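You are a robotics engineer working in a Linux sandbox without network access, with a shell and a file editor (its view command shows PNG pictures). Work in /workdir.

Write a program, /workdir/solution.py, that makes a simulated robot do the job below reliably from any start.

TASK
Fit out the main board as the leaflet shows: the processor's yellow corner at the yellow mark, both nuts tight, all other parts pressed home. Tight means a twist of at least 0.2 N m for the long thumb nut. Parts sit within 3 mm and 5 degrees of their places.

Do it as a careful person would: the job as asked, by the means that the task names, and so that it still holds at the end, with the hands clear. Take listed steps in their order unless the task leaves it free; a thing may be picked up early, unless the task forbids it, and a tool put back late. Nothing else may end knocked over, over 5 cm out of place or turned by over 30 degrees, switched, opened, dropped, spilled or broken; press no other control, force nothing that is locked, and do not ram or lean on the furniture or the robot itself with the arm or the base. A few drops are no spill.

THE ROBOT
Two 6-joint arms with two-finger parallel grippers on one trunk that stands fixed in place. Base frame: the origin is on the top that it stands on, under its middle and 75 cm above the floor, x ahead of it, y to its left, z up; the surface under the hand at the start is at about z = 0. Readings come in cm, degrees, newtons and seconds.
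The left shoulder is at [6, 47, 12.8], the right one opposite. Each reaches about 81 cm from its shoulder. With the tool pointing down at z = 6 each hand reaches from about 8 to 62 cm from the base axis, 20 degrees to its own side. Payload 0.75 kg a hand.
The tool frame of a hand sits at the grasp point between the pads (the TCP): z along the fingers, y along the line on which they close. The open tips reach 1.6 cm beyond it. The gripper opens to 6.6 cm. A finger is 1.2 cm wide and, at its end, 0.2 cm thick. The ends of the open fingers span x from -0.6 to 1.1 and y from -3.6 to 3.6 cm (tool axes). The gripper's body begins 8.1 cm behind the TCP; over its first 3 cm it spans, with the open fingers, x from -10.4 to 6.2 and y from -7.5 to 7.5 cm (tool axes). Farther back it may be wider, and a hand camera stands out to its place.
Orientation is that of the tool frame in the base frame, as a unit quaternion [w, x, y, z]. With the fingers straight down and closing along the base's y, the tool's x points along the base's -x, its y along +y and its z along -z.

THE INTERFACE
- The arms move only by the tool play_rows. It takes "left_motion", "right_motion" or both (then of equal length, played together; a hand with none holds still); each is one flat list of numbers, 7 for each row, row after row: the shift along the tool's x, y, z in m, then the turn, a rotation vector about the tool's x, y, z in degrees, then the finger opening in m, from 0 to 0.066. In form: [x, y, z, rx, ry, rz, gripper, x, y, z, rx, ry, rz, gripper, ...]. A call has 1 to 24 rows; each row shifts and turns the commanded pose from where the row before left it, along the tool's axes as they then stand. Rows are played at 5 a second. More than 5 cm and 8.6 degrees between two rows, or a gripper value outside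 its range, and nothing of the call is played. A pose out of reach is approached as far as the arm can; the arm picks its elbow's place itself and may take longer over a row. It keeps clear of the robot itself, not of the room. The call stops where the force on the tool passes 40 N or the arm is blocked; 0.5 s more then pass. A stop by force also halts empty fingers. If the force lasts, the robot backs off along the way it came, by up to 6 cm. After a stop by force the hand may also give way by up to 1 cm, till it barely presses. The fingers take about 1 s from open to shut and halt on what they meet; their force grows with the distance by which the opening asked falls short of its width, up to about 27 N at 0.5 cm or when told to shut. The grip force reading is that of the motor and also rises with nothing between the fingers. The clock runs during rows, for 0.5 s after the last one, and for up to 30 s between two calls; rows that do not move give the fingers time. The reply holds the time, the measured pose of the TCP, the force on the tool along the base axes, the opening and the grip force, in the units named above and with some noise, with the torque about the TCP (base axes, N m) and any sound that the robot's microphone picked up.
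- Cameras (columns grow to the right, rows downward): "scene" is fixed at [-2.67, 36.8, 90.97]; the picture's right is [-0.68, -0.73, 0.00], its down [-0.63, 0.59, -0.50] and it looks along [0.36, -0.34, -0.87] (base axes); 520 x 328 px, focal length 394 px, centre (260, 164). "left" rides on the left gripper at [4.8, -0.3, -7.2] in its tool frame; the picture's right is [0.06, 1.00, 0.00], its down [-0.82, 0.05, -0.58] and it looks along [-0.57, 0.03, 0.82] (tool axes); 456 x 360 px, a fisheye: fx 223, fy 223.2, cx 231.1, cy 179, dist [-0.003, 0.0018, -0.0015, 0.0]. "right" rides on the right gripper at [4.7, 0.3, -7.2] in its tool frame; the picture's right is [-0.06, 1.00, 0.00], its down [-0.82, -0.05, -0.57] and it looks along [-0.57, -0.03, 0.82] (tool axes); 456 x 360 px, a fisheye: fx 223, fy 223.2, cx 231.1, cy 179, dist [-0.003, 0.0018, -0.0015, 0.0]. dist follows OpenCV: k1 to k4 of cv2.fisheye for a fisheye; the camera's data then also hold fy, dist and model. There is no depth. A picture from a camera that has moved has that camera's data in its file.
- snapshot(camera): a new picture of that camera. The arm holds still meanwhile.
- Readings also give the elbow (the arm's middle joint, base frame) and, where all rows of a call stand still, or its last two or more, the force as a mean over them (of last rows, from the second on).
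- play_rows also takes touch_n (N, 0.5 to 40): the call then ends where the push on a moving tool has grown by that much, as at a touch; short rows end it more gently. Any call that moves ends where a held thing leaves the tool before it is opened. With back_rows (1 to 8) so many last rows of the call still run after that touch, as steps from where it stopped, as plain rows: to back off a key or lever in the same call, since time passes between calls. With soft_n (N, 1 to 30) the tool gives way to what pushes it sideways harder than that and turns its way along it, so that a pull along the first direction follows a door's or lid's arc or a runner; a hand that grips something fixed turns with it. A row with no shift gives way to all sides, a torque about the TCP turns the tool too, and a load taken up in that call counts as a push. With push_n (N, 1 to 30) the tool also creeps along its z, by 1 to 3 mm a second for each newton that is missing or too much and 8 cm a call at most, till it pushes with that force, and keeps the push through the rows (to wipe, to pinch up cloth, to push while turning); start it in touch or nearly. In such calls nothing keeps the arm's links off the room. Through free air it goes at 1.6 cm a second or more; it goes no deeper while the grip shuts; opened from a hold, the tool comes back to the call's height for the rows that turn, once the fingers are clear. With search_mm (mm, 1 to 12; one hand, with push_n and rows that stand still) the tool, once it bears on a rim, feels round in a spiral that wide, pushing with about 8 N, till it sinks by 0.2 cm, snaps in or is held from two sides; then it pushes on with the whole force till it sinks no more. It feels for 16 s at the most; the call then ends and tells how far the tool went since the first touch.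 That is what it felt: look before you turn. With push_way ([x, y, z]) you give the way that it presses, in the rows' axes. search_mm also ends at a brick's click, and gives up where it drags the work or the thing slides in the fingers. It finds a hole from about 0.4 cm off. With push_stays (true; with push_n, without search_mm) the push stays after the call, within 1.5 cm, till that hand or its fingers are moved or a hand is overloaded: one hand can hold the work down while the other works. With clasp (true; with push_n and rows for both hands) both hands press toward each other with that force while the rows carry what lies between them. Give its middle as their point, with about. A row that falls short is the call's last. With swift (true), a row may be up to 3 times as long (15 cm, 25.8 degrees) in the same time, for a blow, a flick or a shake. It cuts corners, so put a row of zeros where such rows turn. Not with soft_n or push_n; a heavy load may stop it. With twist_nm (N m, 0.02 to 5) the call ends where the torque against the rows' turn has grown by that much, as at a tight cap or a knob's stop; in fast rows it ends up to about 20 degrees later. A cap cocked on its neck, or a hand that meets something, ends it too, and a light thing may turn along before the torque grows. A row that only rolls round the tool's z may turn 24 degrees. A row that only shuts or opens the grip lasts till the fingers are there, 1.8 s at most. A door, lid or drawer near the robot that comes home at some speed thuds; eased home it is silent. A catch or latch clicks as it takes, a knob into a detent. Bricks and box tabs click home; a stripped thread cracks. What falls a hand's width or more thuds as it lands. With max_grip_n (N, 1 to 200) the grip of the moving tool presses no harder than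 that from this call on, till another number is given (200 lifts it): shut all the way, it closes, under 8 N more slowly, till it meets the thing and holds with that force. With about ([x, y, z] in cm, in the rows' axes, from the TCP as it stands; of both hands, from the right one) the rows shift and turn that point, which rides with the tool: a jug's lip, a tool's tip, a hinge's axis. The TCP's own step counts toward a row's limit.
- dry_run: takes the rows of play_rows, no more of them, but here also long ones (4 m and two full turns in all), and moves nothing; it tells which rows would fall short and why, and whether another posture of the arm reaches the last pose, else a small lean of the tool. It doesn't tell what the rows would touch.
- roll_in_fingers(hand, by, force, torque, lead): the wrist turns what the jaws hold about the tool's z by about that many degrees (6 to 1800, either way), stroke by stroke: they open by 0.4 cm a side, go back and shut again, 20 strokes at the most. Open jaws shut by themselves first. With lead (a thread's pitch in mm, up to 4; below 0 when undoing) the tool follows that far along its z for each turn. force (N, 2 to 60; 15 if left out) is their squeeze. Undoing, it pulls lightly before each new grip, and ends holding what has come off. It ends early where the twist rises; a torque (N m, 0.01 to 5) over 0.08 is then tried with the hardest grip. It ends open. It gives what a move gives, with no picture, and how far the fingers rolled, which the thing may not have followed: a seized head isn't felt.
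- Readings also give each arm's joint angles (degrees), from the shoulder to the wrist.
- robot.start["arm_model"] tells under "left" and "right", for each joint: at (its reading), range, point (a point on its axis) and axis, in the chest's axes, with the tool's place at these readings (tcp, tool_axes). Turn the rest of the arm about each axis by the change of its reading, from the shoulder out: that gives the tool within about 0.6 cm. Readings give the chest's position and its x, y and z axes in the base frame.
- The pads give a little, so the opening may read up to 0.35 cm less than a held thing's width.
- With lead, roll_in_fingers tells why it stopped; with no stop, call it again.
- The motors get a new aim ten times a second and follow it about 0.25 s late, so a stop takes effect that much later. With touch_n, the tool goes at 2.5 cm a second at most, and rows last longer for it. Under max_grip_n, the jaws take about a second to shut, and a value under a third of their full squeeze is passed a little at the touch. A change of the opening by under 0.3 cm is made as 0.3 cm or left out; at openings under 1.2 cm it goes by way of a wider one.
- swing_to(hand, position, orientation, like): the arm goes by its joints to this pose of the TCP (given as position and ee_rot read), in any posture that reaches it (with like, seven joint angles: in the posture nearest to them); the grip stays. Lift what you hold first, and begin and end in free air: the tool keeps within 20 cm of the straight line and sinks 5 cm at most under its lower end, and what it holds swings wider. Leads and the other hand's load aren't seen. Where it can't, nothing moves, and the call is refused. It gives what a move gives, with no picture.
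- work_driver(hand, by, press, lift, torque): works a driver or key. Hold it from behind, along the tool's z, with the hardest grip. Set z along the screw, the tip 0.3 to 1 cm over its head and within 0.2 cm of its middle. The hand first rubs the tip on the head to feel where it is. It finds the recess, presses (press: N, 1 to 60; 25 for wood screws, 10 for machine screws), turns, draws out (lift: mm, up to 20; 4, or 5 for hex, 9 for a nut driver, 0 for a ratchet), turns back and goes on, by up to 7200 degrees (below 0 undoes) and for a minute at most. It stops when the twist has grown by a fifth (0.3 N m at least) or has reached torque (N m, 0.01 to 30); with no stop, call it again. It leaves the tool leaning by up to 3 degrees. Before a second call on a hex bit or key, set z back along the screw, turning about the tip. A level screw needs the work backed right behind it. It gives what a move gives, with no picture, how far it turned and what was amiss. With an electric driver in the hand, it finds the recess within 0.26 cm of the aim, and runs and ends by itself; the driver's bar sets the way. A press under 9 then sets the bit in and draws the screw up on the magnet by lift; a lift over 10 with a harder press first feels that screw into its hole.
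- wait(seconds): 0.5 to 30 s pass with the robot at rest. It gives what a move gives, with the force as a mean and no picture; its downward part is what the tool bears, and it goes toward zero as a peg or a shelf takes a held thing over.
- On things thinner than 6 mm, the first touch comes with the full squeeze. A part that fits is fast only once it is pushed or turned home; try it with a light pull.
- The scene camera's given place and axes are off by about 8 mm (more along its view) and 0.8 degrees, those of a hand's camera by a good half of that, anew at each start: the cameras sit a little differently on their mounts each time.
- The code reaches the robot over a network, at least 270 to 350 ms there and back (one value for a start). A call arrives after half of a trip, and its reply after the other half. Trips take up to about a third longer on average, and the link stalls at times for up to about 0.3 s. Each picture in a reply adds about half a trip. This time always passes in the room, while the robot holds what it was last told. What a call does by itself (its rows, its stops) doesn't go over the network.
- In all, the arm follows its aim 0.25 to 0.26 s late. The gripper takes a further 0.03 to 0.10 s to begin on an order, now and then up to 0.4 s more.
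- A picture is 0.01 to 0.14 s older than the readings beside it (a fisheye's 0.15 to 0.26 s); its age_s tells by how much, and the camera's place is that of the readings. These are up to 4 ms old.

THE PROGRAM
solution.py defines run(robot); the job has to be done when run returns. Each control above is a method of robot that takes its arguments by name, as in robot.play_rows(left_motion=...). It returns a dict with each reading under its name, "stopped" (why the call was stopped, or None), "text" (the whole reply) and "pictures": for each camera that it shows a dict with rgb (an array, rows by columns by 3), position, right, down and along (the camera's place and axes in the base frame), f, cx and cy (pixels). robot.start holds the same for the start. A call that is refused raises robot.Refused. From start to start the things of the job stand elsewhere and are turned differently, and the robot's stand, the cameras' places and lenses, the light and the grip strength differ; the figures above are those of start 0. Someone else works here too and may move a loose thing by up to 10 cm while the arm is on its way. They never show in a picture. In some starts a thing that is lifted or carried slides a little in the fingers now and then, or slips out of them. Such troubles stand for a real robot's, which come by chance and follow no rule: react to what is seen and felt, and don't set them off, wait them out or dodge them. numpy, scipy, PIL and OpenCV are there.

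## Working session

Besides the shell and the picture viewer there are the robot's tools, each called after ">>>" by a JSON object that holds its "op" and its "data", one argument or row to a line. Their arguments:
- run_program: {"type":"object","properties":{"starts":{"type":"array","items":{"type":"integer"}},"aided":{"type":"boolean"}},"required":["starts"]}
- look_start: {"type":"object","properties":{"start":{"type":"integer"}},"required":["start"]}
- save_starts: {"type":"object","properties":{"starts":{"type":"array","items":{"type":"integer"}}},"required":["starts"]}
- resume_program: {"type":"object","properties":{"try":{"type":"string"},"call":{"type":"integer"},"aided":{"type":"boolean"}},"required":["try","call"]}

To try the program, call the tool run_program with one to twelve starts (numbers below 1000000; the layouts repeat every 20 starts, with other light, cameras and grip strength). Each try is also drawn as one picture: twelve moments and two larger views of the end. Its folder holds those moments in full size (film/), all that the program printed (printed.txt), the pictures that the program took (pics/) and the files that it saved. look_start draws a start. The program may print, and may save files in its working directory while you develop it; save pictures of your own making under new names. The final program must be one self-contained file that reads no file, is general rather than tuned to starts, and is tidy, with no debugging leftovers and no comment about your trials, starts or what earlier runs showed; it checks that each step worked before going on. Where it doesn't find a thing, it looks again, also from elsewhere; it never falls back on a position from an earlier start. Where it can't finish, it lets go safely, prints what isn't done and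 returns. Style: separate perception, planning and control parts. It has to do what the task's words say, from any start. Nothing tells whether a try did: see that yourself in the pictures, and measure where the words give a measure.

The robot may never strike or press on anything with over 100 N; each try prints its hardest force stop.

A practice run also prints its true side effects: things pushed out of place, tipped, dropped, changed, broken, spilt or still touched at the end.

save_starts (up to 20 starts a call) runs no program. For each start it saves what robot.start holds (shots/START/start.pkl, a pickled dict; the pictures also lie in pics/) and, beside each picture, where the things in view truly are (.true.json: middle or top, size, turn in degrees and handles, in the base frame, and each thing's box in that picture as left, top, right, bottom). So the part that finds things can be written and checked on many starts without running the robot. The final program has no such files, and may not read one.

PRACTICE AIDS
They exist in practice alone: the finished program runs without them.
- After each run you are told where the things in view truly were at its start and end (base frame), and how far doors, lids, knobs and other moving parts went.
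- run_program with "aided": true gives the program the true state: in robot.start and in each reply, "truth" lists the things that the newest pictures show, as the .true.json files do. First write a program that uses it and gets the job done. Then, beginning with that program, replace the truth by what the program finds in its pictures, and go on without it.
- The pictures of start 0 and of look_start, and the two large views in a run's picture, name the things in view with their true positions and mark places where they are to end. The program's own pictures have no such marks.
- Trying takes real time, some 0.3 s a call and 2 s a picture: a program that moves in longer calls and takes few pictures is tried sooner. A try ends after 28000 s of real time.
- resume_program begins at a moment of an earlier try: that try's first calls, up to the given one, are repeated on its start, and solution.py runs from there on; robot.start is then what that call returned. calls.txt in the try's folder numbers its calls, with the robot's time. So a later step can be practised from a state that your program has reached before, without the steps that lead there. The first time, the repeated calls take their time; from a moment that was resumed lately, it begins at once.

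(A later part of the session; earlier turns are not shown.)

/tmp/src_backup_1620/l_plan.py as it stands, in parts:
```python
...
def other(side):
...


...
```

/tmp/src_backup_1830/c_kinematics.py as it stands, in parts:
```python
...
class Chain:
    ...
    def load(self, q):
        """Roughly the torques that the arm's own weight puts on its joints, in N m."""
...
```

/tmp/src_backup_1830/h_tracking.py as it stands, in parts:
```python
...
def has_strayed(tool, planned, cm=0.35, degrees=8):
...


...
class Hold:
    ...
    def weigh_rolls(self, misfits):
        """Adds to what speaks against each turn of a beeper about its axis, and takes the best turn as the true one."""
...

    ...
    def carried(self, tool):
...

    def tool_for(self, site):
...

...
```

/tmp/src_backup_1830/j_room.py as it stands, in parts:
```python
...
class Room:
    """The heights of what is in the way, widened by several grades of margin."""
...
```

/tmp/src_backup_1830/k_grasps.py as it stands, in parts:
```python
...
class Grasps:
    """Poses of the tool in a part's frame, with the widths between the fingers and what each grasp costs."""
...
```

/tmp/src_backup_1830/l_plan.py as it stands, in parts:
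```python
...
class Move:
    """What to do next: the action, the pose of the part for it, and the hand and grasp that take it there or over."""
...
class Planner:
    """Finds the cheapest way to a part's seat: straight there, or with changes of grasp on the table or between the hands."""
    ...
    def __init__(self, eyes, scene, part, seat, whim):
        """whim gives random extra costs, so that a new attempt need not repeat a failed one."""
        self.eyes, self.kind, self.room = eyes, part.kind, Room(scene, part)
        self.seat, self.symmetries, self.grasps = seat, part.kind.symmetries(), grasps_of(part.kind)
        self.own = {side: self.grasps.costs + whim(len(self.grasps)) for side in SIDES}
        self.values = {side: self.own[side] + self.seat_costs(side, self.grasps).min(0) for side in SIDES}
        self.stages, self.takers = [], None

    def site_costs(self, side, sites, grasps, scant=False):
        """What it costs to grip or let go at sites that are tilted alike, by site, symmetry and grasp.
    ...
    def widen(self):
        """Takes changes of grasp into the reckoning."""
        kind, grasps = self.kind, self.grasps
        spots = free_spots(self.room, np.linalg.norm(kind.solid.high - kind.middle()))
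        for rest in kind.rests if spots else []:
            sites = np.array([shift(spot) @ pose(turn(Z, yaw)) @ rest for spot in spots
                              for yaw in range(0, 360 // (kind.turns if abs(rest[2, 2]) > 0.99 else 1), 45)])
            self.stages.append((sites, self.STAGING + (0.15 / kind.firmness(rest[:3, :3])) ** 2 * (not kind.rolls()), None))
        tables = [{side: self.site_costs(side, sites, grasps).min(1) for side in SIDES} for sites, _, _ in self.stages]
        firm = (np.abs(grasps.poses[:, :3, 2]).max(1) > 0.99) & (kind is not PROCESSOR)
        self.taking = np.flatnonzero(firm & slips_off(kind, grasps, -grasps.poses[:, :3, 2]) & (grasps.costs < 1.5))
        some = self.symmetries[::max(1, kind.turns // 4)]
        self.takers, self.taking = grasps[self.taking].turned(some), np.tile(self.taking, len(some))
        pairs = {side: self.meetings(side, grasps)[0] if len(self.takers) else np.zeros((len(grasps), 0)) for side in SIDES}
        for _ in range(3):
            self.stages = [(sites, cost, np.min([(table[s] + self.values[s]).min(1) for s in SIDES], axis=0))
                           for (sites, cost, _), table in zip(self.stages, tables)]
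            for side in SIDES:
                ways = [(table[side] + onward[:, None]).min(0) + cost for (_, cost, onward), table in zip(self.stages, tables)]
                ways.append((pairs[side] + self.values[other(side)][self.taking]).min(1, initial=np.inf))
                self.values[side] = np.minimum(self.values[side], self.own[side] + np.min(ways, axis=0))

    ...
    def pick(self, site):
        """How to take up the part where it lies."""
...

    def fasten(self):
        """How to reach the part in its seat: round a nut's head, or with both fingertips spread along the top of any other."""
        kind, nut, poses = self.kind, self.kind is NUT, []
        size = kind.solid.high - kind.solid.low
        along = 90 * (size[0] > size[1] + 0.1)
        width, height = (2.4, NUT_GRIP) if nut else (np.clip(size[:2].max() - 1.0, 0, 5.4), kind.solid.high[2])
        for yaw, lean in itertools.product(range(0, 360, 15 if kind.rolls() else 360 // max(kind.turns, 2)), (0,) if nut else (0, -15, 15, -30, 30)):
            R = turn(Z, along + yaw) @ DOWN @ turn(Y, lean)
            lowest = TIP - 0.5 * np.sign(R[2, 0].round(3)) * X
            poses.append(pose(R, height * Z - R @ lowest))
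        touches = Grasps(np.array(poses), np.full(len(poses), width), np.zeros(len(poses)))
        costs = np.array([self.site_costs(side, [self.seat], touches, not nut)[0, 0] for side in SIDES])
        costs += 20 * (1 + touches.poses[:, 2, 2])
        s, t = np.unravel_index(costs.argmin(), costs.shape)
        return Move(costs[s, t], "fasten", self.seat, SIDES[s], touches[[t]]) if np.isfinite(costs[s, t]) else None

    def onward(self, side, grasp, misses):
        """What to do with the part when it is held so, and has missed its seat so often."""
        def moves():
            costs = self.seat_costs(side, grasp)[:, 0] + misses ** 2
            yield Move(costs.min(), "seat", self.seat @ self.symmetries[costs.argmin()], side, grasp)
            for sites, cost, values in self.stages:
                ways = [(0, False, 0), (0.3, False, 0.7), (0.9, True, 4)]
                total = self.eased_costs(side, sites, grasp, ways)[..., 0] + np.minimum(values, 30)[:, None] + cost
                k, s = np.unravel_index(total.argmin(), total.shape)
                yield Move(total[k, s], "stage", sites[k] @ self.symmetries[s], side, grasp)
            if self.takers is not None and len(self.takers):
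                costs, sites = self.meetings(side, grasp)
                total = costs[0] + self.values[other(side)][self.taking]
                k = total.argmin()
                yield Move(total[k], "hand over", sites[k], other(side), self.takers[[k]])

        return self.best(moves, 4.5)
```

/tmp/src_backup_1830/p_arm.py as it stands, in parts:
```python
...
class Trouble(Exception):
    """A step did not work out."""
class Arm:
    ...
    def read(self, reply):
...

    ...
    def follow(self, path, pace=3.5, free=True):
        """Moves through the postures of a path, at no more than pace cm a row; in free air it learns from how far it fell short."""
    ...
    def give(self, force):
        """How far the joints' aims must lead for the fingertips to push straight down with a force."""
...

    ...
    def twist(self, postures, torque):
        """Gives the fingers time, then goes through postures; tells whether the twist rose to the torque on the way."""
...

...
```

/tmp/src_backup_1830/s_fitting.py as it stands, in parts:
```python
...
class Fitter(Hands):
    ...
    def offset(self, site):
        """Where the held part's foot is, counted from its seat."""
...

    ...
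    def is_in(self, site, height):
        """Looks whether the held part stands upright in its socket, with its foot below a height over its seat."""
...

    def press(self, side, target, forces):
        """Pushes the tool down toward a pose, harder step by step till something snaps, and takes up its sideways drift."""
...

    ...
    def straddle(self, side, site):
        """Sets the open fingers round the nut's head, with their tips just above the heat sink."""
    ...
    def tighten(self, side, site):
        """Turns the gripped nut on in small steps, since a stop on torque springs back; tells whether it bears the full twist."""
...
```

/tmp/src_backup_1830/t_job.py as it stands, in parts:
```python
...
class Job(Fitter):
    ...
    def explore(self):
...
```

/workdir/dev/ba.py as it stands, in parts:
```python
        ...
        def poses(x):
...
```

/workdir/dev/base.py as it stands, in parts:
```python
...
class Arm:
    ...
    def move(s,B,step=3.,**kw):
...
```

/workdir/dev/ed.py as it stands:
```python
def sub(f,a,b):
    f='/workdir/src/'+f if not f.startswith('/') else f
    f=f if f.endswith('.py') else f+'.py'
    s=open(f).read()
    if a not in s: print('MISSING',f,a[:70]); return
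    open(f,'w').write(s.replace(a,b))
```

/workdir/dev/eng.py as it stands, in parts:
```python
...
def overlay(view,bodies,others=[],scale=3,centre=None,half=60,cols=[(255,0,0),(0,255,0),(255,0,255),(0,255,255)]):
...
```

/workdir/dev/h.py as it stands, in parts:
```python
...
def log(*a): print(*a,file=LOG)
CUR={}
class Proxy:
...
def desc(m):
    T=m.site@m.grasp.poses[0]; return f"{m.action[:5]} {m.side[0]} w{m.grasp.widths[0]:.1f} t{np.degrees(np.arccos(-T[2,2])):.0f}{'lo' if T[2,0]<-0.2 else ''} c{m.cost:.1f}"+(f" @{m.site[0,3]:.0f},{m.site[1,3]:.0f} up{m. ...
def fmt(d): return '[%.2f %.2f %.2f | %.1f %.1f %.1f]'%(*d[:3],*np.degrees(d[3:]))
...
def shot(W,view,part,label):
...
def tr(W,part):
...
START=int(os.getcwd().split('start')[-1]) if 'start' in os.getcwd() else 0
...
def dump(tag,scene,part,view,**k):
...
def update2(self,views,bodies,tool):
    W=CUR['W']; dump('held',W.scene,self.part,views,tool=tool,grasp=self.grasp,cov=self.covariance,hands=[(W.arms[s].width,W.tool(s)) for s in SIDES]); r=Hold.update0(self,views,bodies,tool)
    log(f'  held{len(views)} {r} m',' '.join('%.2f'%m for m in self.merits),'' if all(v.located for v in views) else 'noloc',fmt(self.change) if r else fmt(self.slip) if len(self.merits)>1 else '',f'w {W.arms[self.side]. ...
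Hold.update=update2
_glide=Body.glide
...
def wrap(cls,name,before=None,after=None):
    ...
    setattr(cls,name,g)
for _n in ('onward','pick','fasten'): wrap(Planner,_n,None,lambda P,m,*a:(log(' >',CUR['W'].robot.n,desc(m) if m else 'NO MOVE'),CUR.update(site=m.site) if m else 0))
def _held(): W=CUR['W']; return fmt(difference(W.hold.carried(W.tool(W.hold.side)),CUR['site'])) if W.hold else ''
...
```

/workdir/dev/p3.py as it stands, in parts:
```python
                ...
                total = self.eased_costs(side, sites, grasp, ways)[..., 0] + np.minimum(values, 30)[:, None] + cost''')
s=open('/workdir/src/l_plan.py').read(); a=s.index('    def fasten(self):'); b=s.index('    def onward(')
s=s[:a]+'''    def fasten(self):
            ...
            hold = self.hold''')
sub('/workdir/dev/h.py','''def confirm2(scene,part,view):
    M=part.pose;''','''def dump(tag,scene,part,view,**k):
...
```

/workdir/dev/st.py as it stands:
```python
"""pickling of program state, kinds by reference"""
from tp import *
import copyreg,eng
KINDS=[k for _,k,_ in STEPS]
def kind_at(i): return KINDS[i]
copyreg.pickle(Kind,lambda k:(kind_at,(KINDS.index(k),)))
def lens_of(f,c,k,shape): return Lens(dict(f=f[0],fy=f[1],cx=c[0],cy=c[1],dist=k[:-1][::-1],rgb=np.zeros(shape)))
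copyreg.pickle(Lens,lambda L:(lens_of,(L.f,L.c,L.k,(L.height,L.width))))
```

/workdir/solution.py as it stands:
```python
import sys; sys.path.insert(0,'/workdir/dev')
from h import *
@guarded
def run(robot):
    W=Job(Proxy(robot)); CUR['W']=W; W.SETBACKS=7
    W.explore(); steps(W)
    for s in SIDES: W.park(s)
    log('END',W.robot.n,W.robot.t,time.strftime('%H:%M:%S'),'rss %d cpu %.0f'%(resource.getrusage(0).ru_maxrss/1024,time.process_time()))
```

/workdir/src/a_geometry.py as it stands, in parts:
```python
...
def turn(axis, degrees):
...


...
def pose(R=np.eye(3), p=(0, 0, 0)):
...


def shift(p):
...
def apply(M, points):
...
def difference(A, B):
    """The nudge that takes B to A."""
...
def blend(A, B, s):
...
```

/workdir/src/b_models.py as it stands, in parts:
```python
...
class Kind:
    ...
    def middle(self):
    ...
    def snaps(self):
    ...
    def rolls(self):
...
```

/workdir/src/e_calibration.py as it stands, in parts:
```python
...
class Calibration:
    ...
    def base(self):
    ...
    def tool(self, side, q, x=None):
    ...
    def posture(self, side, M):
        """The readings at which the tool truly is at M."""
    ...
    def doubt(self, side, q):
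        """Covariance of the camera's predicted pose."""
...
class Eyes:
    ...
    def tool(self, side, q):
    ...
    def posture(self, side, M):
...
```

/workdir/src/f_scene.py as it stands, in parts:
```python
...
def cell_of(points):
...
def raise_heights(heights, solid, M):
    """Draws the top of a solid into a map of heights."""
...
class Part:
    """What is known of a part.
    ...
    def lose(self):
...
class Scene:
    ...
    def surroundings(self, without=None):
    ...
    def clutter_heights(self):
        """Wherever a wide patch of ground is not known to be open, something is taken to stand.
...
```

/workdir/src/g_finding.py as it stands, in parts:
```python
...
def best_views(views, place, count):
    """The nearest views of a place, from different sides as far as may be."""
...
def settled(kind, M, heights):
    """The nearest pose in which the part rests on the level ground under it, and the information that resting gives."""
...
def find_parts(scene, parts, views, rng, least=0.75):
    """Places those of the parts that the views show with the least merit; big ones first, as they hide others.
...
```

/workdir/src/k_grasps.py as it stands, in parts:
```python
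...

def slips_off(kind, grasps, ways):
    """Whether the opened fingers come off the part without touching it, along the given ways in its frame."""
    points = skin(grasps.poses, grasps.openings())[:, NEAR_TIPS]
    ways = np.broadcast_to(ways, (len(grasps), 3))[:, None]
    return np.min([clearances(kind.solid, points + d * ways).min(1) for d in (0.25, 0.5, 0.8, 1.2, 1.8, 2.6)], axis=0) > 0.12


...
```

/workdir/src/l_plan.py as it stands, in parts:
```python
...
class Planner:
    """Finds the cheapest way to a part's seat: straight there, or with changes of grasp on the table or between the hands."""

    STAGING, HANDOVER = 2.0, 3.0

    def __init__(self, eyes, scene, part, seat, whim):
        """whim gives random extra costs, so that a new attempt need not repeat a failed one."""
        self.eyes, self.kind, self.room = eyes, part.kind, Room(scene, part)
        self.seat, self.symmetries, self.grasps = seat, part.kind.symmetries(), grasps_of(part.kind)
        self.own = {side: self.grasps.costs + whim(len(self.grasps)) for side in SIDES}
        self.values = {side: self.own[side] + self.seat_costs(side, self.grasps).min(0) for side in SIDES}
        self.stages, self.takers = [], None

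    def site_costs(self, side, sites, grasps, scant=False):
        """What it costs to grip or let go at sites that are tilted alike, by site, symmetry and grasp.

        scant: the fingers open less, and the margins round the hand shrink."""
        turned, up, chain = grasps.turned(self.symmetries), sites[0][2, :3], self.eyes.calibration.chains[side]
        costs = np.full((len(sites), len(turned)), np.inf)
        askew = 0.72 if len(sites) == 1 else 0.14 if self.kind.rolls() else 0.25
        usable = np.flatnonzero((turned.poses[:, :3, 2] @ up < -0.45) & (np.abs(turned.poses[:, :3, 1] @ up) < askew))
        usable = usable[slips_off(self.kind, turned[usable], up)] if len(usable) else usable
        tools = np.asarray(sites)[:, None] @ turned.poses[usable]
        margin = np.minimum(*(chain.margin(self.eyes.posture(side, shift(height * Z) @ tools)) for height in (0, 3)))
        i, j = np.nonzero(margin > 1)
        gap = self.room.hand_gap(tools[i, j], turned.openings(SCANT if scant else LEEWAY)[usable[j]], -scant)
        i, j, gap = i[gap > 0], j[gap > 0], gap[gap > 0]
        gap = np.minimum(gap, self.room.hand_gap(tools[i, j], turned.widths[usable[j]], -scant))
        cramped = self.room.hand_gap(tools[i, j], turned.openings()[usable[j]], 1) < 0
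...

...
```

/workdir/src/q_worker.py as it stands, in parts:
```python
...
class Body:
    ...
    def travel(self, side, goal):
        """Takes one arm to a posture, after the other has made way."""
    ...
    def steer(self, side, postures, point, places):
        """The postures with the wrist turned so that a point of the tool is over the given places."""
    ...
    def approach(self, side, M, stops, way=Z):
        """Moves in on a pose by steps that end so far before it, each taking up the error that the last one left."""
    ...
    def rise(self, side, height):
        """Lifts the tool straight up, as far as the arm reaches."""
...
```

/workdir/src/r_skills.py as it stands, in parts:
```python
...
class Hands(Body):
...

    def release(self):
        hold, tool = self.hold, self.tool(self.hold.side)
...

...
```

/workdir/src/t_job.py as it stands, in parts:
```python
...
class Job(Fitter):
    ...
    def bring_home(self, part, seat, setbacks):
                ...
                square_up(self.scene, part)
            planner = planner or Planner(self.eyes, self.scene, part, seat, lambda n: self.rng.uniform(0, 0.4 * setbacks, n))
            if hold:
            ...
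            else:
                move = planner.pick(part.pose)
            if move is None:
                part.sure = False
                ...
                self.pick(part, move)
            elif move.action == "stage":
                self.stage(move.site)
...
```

View /workdir/v/a.png

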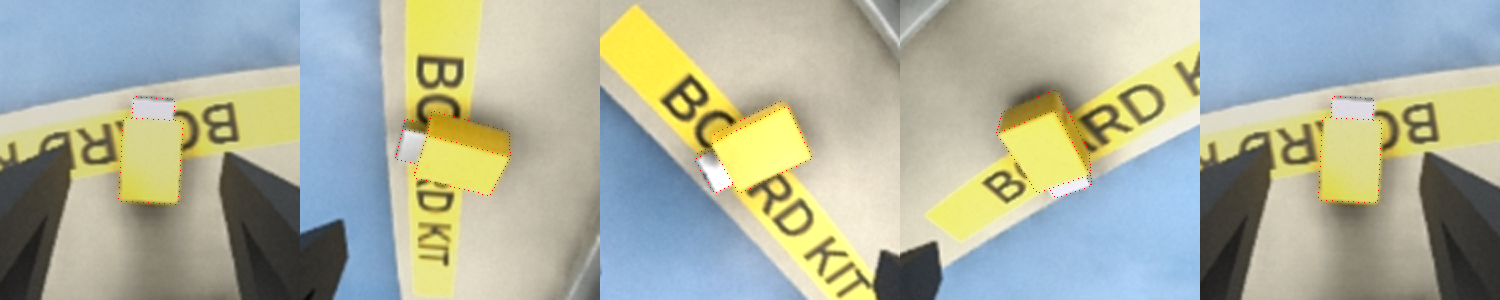

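```bash
cd /workdir/dev; python3 - <<'E'
from ed import sub
sub('e_calibration',"if move.count > 250 and move.support > max(stay.support + 0.12, 0.5):","if move.count > 420 and move.support > max(stay.support + 0.1, 0.5):")
sub('q_worker','''        views, looked, surveyed = [], [], False
        for attempt in range(9):
            enough = part.place is None or sum(np.linalg.norm(part.place - place) < 4 for place in looked) > 1
            if part.sure or (part.pose is not None and enough):
                return
''','''        views, looked, shunned, surveyed = [], [], [], False
        for least in (0.9, 0.75, 0.68, 0.66, 0.64, 0.62, 0.6, 0.6, 0.6):
            enough = part.place is None or sum(np.linalg.norm(part.place - place) < 4 for place in looked) > 1
            if part.sure or (part.pose is not None and enough):
                return
''')
sub('q_worker','''                part.ghosts.append(part.place)
            if part.pose is not None:
                part.lose()
            find_parts(self.scene, [part], views, self.rng, 0.9 - 0.03 * attempt)
        if part.pose is None:
''','''                shunned.append(part.place)
            if part.pose is not None:
                part.lose()
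            find_parts(self.scene, [part], views, self.rng, least, shunned)
        if part.pose is None:
            find_parts(self.scene, [part], views, self.rng, 0.5)
        if part.pose is None:
''')
sub('g_finding',"def find_parts(scene, parts, views, rng, least=0.75):","def find_parts(scene, parts, views, rng, least=0.75, shunned=()):")
sub('g_finding',"    For the rest, it notes where to look closer.","    For the rest, it notes where to look closer. Sightings at the shunned places count for less.")
sub('g_finding',"for ghost in part.ghosts)","for ghost in (*part.ghosts, *shunned))")
# tracking
sub('r_skills','''        self.arms[watcher].opening, before = WIDEST, hold.grasp.poses[0]
''','''        self.arms[watcher].opening = WIDEST
''')
sub('r_skills',"hold.alarms + (not has_strayed(hold.grasp.poses[0], before, 0.22, 6))","hold.alarms + 1")
sub('h_tracking',"alarms: how often that has shown nothing new.","alarms: how often that has been done.")
sub('h_tracking','''        One view alone is not trusted with a big slip."""
        kind, M, alone = self.part.kind, self.carried(tool), len(views) == 1
''','''        One view alone is not trusted with a big slip, nor with the beeper, which is as black as the fingers."""
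        kind, M, alone = self.part.kind, self.carried(tool), len(views) == 1
        if alone and kind is BEEPER:
            return True
''')
sub('h_tracking',"0.2 * self.alarms * alone","0.25 * self.alarms * alone")
sub('h_tracking','''        self.misses, self.part.misses, self.doubtful = self.misses + 1, self.part.misses + 1, True
        if self.part.kind is BEEPER:
            self.weigh_rolls(1.0 * (np.minimum(ROLLS, 90 - ROLLS) < 18))
''','''        self.misses, self.part.misses, self.doubtful = self.misses + 1, self.part.misses + 1, True
''')
sub('k_grasps',"A slip shows best from the side, and the turn of the beeper's foot from below.","A slip shows best from the side, and the turn of the beeper's foot from obliquely below.")
sub('k_grasps',"- 2 * (kind is BEEPER) * ways @ hold.grasp.poses[0][2, :3]","- 2 * (kind is BEEPER) * np.abs(ways @ hold.grasp.poses[0][2, :3] + 0.6)")
# fitting
sub('s_fitting','''        """Pushes the tool down toward a pose, harder step by step till something snaps, and takes up its sideways drift."""
        arm, drift = self.arms[side], np.zeros(3)
        for force in forces:
            if not arm.snapped:
''','''        """Pushes the tool down toward a pose, harder step by step till it snaps or gets there, and takes up its sideways drift."""
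        arm, drift = self.arms[side], np.zeros(3)
        for force in forces:
            if not arm.snapped and apply(self.tool(side), TIP)[2] > apply(target, TIP)[2] + 0.05:
''')
sub('s_fitting','''            if self.offset(site)[2] < kind.entry - 0.1:
                self.press(hold.side, hold.tool_for(turned), kind.forces)
            if arm.snapped or ((hold.part.misses or not kind.snaps()) and kind is not BEEPER and self.is_in(site, kind.entry - 0.3)):
                return True
        return False
''','''            if self.offset(site)[2] < kind.entry - 0.1 and np.linalg.norm(self.offset(site)[:2]) < 0.38:
                self.press(hold.side, hold.tool_for(turned), kind.forces)
            if arm.snapped or ((hold.part.misses or not kind.snaps()) and kind is not BEEPER and self.is_in(site, kind.entry - 0.3)):
                return True
            if self.offset(site)[2] < 0.2 or np.linalg.norm(self.offset(site)[:2]) > 0.38:
                return False
        if kind is BEEPER:
            hold.weigh_rolls(1.0 * (np.minimum(ROLLS, 90 - ROLLS) < 18))
        return False
''')
sub('s_fitting','''        part.hints["seat"] = site
''','''        part.hints["seat"] = site
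        if part.kind is NUT:
            site = self.wound_back(site)
''')
sub('s_fitting','''    def orbit(self, side, site, end):
        """Postures that turn the last joint to an angle, while the middle of the fingertips stays over the site."""
        q = self.arms[side].q
        return self.steer(side, np.linspace(q, np.r_[q[:5], end], 2 + int(abs(end - q[5]) / 0.14)), TIP, site[:2, 3])
''','''    def wound_back(self, site):
        """The held nut's seat, turned so that the wrist has most of a stroke before it."""
        side = self.hold.side
        roll = self.eyes.posture(side, self.hold.tool_for(site))[5]
        return site @ pose(turn(Z, np.degrees(roll - self.arms[side].chain.low[5] - 0.6)))

    def orbit(self, side, site, end, point=TIP):
        """Postures that turn the last joint to an angle, while a point of the tool stays over the site."""
        q = self.arms[side].q
        return self.steer(side, np.linspace(q, np.r_[q[:5], end], 2 + int(abs(end - q[5]) / 0.14)), point, site[:2, 3])
''')
sub('s_fitting','''            if not self.hold:
                self.straddle(side, site)
            arm.twist(self.orbit(side, site, arm.chain.low[5] + 0.15), SEATED)
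            if not self.hold:
                self.straddle(side, site)
            self.hold, arm.opening = None, 0.0
            part.fast = arm.twist(self.orbit(side, site, arm.chain.high[5] - 0.15), SEATED) and self.tighten(side, site)
''','''            pivot = apply(self.hold.carried(np.eye(4)), 2.0 * Z) if self.hold else TIP
            if not self.hold:
                self.straddle(side, site)
                arm.twist(self.orbit(side, site, arm.chain.low[5] + 0.15), SEATED)
                self.straddle(side, site)
            self.hold, arm.opening = None, 0.0
            part.fast = arm.twist(self.orbit(side, site, arm.chain.high[5] - 0.15, pivot), SEATED) and self.tighten(side, site)
''')
E
cat > t54.py <<'E'
import os,sys; os.chdir('/tmp'); sys.path.insert(0,'/workdir/dev')
from h import *
import glob
fs={}
for f in sorted(glob.glob('/workdir/runs/02[457]_start*/cp_[0s].pkl')):
    s=f.split('start')[1].split('/')[0]
    if os.path.exists(f'/tmp/found_{s}.pkl') or '027' in f: fs[int(s)%20]=(f,s)
for L in sorted(fs)[int(sys.argv[1])::2]:
    f,s=fs[L]; W,n,x=pickle.load(open(f,'rb')); CUR['W']=W; W.robot=Proxy.__new__(Proxy); W.robot.n=0; out=[]; S=W.scene; S.mat,S.kit=np.eye(4),KIT
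    S.clutter=raise_heights(S.clutter_heights(),STANDS,W.eyes.calibration.base())
    if '027' not in f: S.parts=[Part(k,M) for (_,k,_),M in zip(STEPS,pickle.load(open(f'/tmp/found_{s}.pkl','rb')))]
    for i,p in enumerate(S.parts):
        if p.pose is None: out.append(f'{i}:lost'); continue
        m=Planner(W.eyes,S,p,shift(STEPS[i][2]),lambda n:np.zeros(n)).pick(p.pose)
        if m is None or m.cost>7.9: out.append(f'{i}:'+(f'{m.cost:.1f}w{m.grasp.widths[0]:.1f}' if m else 'NONE')+f'@{p.middle()[0]:.0f},{p.middle()[1]:.0f}')
        p.pose=shift(STEPS[i][2])
    print(L,' '.join(out),flush=True)
E
(python3 t54.py 0 > /tmp/o0 2>&1 &  python3 t54.py 1 > /tmp/o1 2>&1; wait); cat /tmp/o0 /tmp/o1 | sort -n | cut -c1-200
```

```text
Still running in the background as job /tmp/bash_jobs.1000/415f7115fd32 (pid 8698).
```

```bash
cat /tmp/bash_jobs.1000/415f7115fd32/stdout | cut -c1-200; cat /tmp/bash_jobs.1000/415f7115fd32/stderr | head
```

```text
0 
1 16:8.2w5.4@0,31
2 15:9.1w4.8@1,24
3 
4 
5 16:NONE@9,33
6 15:8.2w4.8@8,26
7 15:8.1w1.8@-0,28
8 
9 
10 
11 16:8.5w4.8@2,30
12 16:NONE@2,37
13 
14 
15 1:10.4w1.4@7,20
16 3:8.8w1.3@16,-7 15:7.9w1.8@14,24
17 
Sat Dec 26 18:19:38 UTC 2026
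```

```bash
cd /workdir/dev; cat > t55.py <<'E'
import os,sys; os.chdir('/tmp'); sys.path.insert(0,'/workdir/dev')
from h import *
import glob
def load(s,upto):
    f=sorted(glob.glob(f'/workdir/runs/02[457]_start{s}/cp_[0s].pkl'))[-1]
    W,n,x=pickle.load(open(f,'rb')); CUR['W']=W; W.robot=Proxy.__new__(Proxy); W.robot.n=0; S=W.scene; S.mat,S.kit=np.eye(4),KIT
    S.clutter=raise_heights(S.clutter_heights(),STANDS,W.eyes.calibration.base())
    if '027' not in f: S.parts=[Part(k,M) for (_,k,_),M in zip(STEPS,pickle.load(open(f'/tmp/found_{s}.pkl','rb')))]
    for j in range(upto): S.parts[j].pose=shift(STEPS[j][2])
    return W,pickle.load(open(os.path.dirname(f)+'/views.pkl','rb'))
if __name__=='__main__':
    W,views=load(105,0); p=W.scene.parts[16]; print(p.pose.round(2))
    ims=[overlay(u,[(p.kind.solid,p.pose)],W.scene.surroundings(p),3,p.middle(),75) for u in best_views(views,p.middle(),3)]
    cv2.imwrite('/workdir/v/a.png',np.hstack([cv2.resize(i,(400,400)) for i in ims])[...,::-1])
E
python3 t55.py
```

```text
[[ 1.   -0.04 -0.04  8.98]
 [-0.05 -0.63 -0.77 34.86]
 [ 0.01  0.77 -0.63  4.52]
 [ 0.    0.    0.    1.  ]]
```

View /workdir/v/a.png

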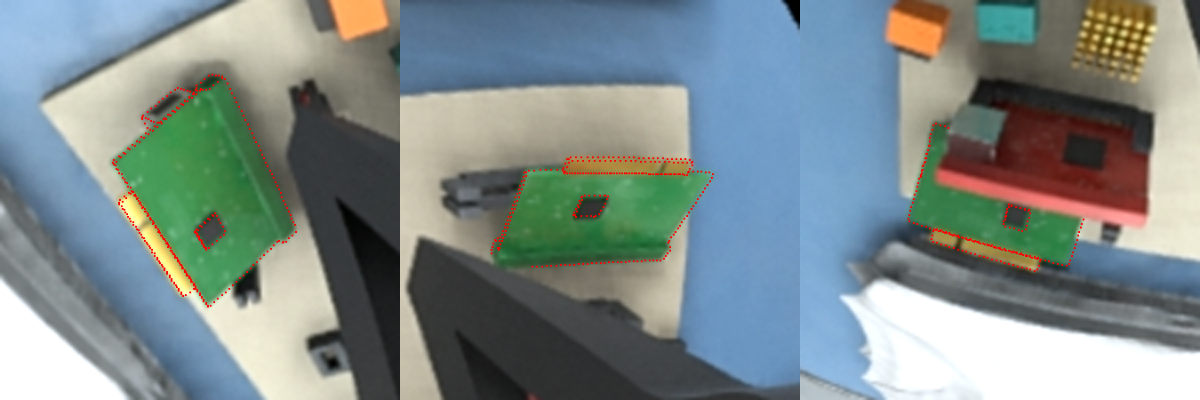

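```bash
cd /workdir/dev; python3 - <<'E'
from ed import sub
sub('k_grasps','''def slips_off(''','''def touches(points, yaws, leans, width):
    """Ways to set the fingertips down on one of some points, with the hand turned and leaning by some angles."""
    poses = []
    for point, yaw, lean in itertools.product(points, yaws, leans):
        R = turn(Z, yaw) @ DOWN @ turn(Y, lean)
        poses.append(pose(R, point - R @ (TIP - 0.5 * np.sign(R[2, 0].round(3)) * X)))
    return Grasps(np.array(poses), np.full(len(poses), width), 20 * (1 + np.array(poses)[:, 2, 2]))


def slips_off(''')
s=open('/workdir/src/l_plan.py').read()
a=s.index('    def fasten(self):'); b=s.index('    def onward(')
s=s[:a]+'''    def shove(self, site):
        """How to drag the part, with the shut fingertips on its top, toward a place where it can be picked up."""
        kind, room, middle = self.kind, self.room, apply(site, self.kind.middle())
        steps = np.array([length * turn(Z, degrees) @ X for degrees in range(0, 360, 20) for length in (2, 3.5, 5)])
        outline, flat = looks_of(kind).outline + kind.middle(), settled(kind, site, room.levels[0])[0]
        sweeps = apply(site, outline) + (steps[:, None] * np.linspace(0.1, 1, 10)[:, None])[:, :, None]
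        hindrance = (-room.gap(sweeps, 0)).clip(0).max(2).mean(1)
        ends = np.array([shift(step - room.gap(apply(flat, outline) + step, 0).min() * Z) @ flat for step in steps])
        self.widen()
        picks = np.min([(self.site_costs(side, ends, self.grasps).min(1) + self.values[side]).min(1) for side in SIDES], axis=0)
        costs = np.minimum(picks, 15) + 4 * hindrance + 2 * ends[:, 2, 3] + 0.2 * np.linalg.norm(steps, axis=1) + self.whim(len(steps))
        tops, size = raise_heights(np.zeros(CELLS, np.float32), kind.solid, site), kind.solid.high - kind.solid.low
        spots = middle + np.outer([0, -0.25, 0.25], site[:3, size.argmax()] * size.max())
        spots[:, 2] = cv2.dilate(tops, np.ones((7, 7)))[cell_of(spots)]
        pushes = touches(spots, range(0, 360, 30), (0, -20, 20, -40, 40), 0.0)
        pushes.poses, pushes.costs = inv(site) @ pushes.poses, 0.1 * pushes.costs + np.repeat([0, 0.5, 0.5] + self.whim(3), 60)
        sites = np.array([site] + [shift(step) @ site for step in steps])
        reach = np.array([self.site_costs(side, sites, pushes, True)[:, 0] for side in SIDES])
        total = reach[:, :1] + reach[:, 1:] + costs[:, None] + pushes.costs
        s, k, t = np.unravel_index(total.argmin(), total.shape)
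        return Move(total[s, k, t], "shove", sites[k + 1], SIDES[s], pushes[[t]]) if np.isfinite(total[s, k, t]) else None

    def fasten(self):
        """How to reach the part in its seat: round a nut's head, or with both fingertips spread along the top of any other."""
        kind, size = self.kind, self.kind.solid.high - self.kind.solid.low
        yaws = 90 * (size[0] > size[1] + 0.1) + np.arange(0, 360, 15 if kind.rolls() else 360 // max(kind.turns, 2))
        if kind is NUT:
            ways = touches([NUT_GRIP * Z], yaws, [0], 2.4)
        else:
            ways = touches([kind.solid.high[2] * Z], yaws, (0, -15, 15, -30, 30), np.clip(size[:2].max() - 1.0, 0, 5.4))
        costs = np.array([self.site_costs(side, [self.seat], ways, kind is not NUT)[0, 0] for side in SIDES]) + ways.costs
        s, t = np.unravel_index(costs.argmin(), costs.shape)
        return Move(costs[s, t], "fasten", self.seat, SIDES[s], ways[[t]]) if np.isfinite(costs[s, t]) else None

'''+s[b:]
open('/workdir/src/l_plan.py','w').write(s)
sub('l_plan',"self.eyes, self.kind, self.room = eyes, part.kind, Room(scene, part)","self.eyes, self.kind, self.room, self.whim = eyes, part.kind, Room(scene, part), whim")
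sub('l_plan','''        """Takes changes of grasp into the reckoning."""
        kind, grasps = self.kind, self.grasps
''','''        """Takes changes of grasp into the reckoning, if they are not yet in it."""
        if self.takers is not None:
            return
        kind, grasps = self.kind, self.grasps
''')
sub('r_skills','''    def release(self):''','''    def shove(self, part, move):
        side, arm = move.side, self.arms[move.side]
        arm.opening, start = 0.0, part.pose @ move.grasp.poses[0]
        self.travel(side, self.eyes.posture(side, shift(HOVER * Z) @ start))
        self.approach(side, start, (1.2, 0.2))
        part.pose = move.site
        part.doubt()
        shares = np.linspace(-0.25, 1, 11)
        path = self.eyes.posture(side, np.array([blend(start, move.site @ move.grasp.poses[0], max(s, 0)) for s in shares]))
        if not arm.follow(path + np.outer(np.interp(shares, (-0.25, 0), (0, 4)), arm.give(1)), 0.3, free=False):
            raise Trouble("the hand was stopped")
        self.rise(side, HOVER)

    def release(self):''')
sub('t_job',"                move = planner.pick(part.pose)\n","                move = planner.pick(part.pose) or planner.shove(part.pose)\n")
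sub('t_job','''            elif move.action == "stage":''','''            elif move.action == "shove":
                self.shove(part, move)
            elif move.action == "stage":''')
sub('/workdir/dev/h.py',"for _n in ('onward','pick','fasten'):","for _n in ('onward','pick','fasten','shove'):")
sub('/workdir/dev/h.py',"+(f\" @{m.site[0,3]:.0f},{m.site[1,3]:.0f} up{m.site[2,:3].round(1).tolist()}\" if m.action=='stage' else '')","+(f\" @{m.site[0,3]:.1f},{m.site[1,3]:.1f} up{m.site[2,:3].round(1).tolist()}\" if m.action in('stage','shove') else '')")
sub('/workdir/dev/h.py','''    W=CUR['W']; dump('held',''','''    W=CUR['W']
    if self.part.kind is BEEPER and len(views)==1: log('  beeper',f'w {W.arms[self.side].width:.2f}',tr(W,self.part)); shot(W,views[-1],self.part,'held'); return True
    dump('held',''')
sub('/workdir/dev/h.py',"SL=[]\n","wrap(Scene,'slide',lambda S,D:log('   BOARD moved',fmt(difference(inv(D),np.eye(4)))))\n")
E
cat > t56.py <<'E'
from t55 import *
for s,i in ((105,16),(12,16),(115,1),(116,6)):
    W,views=load(s,i); p=W.scene.parts[i]; t0=time.time()
    P=Planner(W.eyes,W.scene,p,shift(STEPS[i][2]),lambda n:np.zeros(n)); m=P.pick(p.pose); print(s,m and desc(m))
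    m=P.shove(p.pose); print('  ',m and (desc(m),(m.site[:3,3]-p.pose[:3,3]).round(1),(apply(p.pose@m.grasp.poses[0],TIP)-p.middle()).round(1)),round(time.time()-t0))
E
python3 t56.py 2>&1 | tail -12 | cut -c1-200
```

```text
/workdir/dev/h.py:29: RuntimeWarning: invalid value encountered in arccos
  T=m.site@m.grasp.poses[0]; return f"{m.action[:5]} {m.side[0]} w{m.grasp.widths[0]:.1f} t{np.degrees(np.arccos(-T[2,2])):.0f}{'lo' if T[2,0]<-0.2 else ''} c{m.cost:.1f}"+(f" @{m.site[0,3]:.1f},{m.si
105 None
   ('shove l w0.0 t20lo c12.2 @14.0,34.9 up[0.0, 0.8, -0.6]', array([5., 0., 0.]), array([-0. , -0.5,  1.1])) 8
12 None
   ('shove l w0.0 tnan c9.9 @-1.6,34.5 up[0.1, 1.0, -0.1]', array([-3.5,  0. ,  0. ]), array([0. , 0. , 0.6])) 7
115 pick l w1.4 t36lo c10.4
   ('shove l w0.0 t0 c6.3 @5.7,17.7 up[-0.6, -0.8, -0.0]', array([-0.3, -2. ,  0. ]), array([0. , 0. , 0.7])) 15
116 pick r w1.7 t30 c6.0
   ('shove r w0.0 t40lo c8.5 @-24.5,-8.0 up[-1.0, 0.0, 0.0]', array([ 1.9, -0.7,  0. ]), array([-0.3,  0.2,  0.9])) 3
```

```bash
cd /workdir/dev; python3 - <<'E'
from ed import sub
sub('l_plan','''    STAGING, HANDOVER = 2.0, 3.0

    def __init__(self, eyes, scene, part, seat, whim):
        """whim gives random extra costs, so that a new attempt need not repeat a failed one."""
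        self.eyes, self.kind, self.room, self.whim = eyes, part.kind, Room(scene, part), whim
''','''    STAGING, HANDOVER, SHOVING = 2.0, 3.0, 3.0

    def __init__(self, eyes, scene, part, seat, rng, setbacks):
        self.eyes, self.kind, self.room, self.rng, self.setbacks = eyes, part.kind, Room(scene, part), rng, setbacks
''')
sub('l_plan',"self.grasps.costs + whim(len(self.grasps))","self.grasps.costs + self.whim(len(self.grasps))")
sub('l_plan','''    def site_costs(self''','''    def whim(self, count):
        """Random extra costs, so that a new attempt need not repeat a failed one."""
        return self.rng.uniform(0, 0.4 * self.setbacks, count)

    def site_costs(self''')
sub('l_plan',"costs = np.minimum(picks, 15) + 4 * hindrance","costs = self.SHOVING + np.minimum(picks, 15) + 4 * hindrance")
sub('l_plan','''        s, k, t = np.unravel_index(total.argmin(), total.shape)
''','''        s, k, t = np.unravel_index(total.argmin(), total.shape)
        self.setbacks += 4
''')
sub('l_plan','''    def fasten(self):''','''    def fetch(self, site):
        """How to get at the part where it lies: by picking it up or, if that is hard, by dragging it first."""
        move = self.pick(site)
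        if move is not None and move.cost < 9.3:
            return move
        return min(filter(None, (move, self.shove(site))), key=lambda m: m.cost, default=None)

    def fasten(self):''')
sub('t_job',"planner.pick(part.pose) or planner.shove(part.pose)","planner.fetch(part.pose)")
sub('t_job',"lambda n: self.rng.uniform(0, 0.4 * setbacks, n))","self.rng, setbacks)")
for f in ('t42','t54','t56'): sub(f'/workdir/dev/{f}.py',"lambda n:np.zeros(n)","W.rng,0")
sub('/workdir/dev/h.py',"np.arccos(-T[2,2])","np.arccos(min(1,-T[2,2]))")
E
cat > part.py <<'E'
import sys; sys.path.insert(0,'/workdir/dev')
from h import *
PLAN={105:[16,1],12:[16,1],115:[1],116:[6,1],10:[1],0:[1,7,8]}
@guarded
def run(robot):
    W=Job(Proxy(robot)); CUR['W']=W; W.SETBACKS=4
    W.explore()
    for i in PLAN[START]: steps(W,[i])
    log('END',W.robot.n,W.robot.t,time.strftime('%H:%M:%S'),'rss %d cpu %.0f'%(resource.getrusage(0).ru_maxrss/1024,time.process_time()))
E
cp part.py ../solution.py; cd /tmp; python3 -c "
import sys; sys.path.insert(0,'/workdir/dev')
from h import *"
```

```text
(no output)
```

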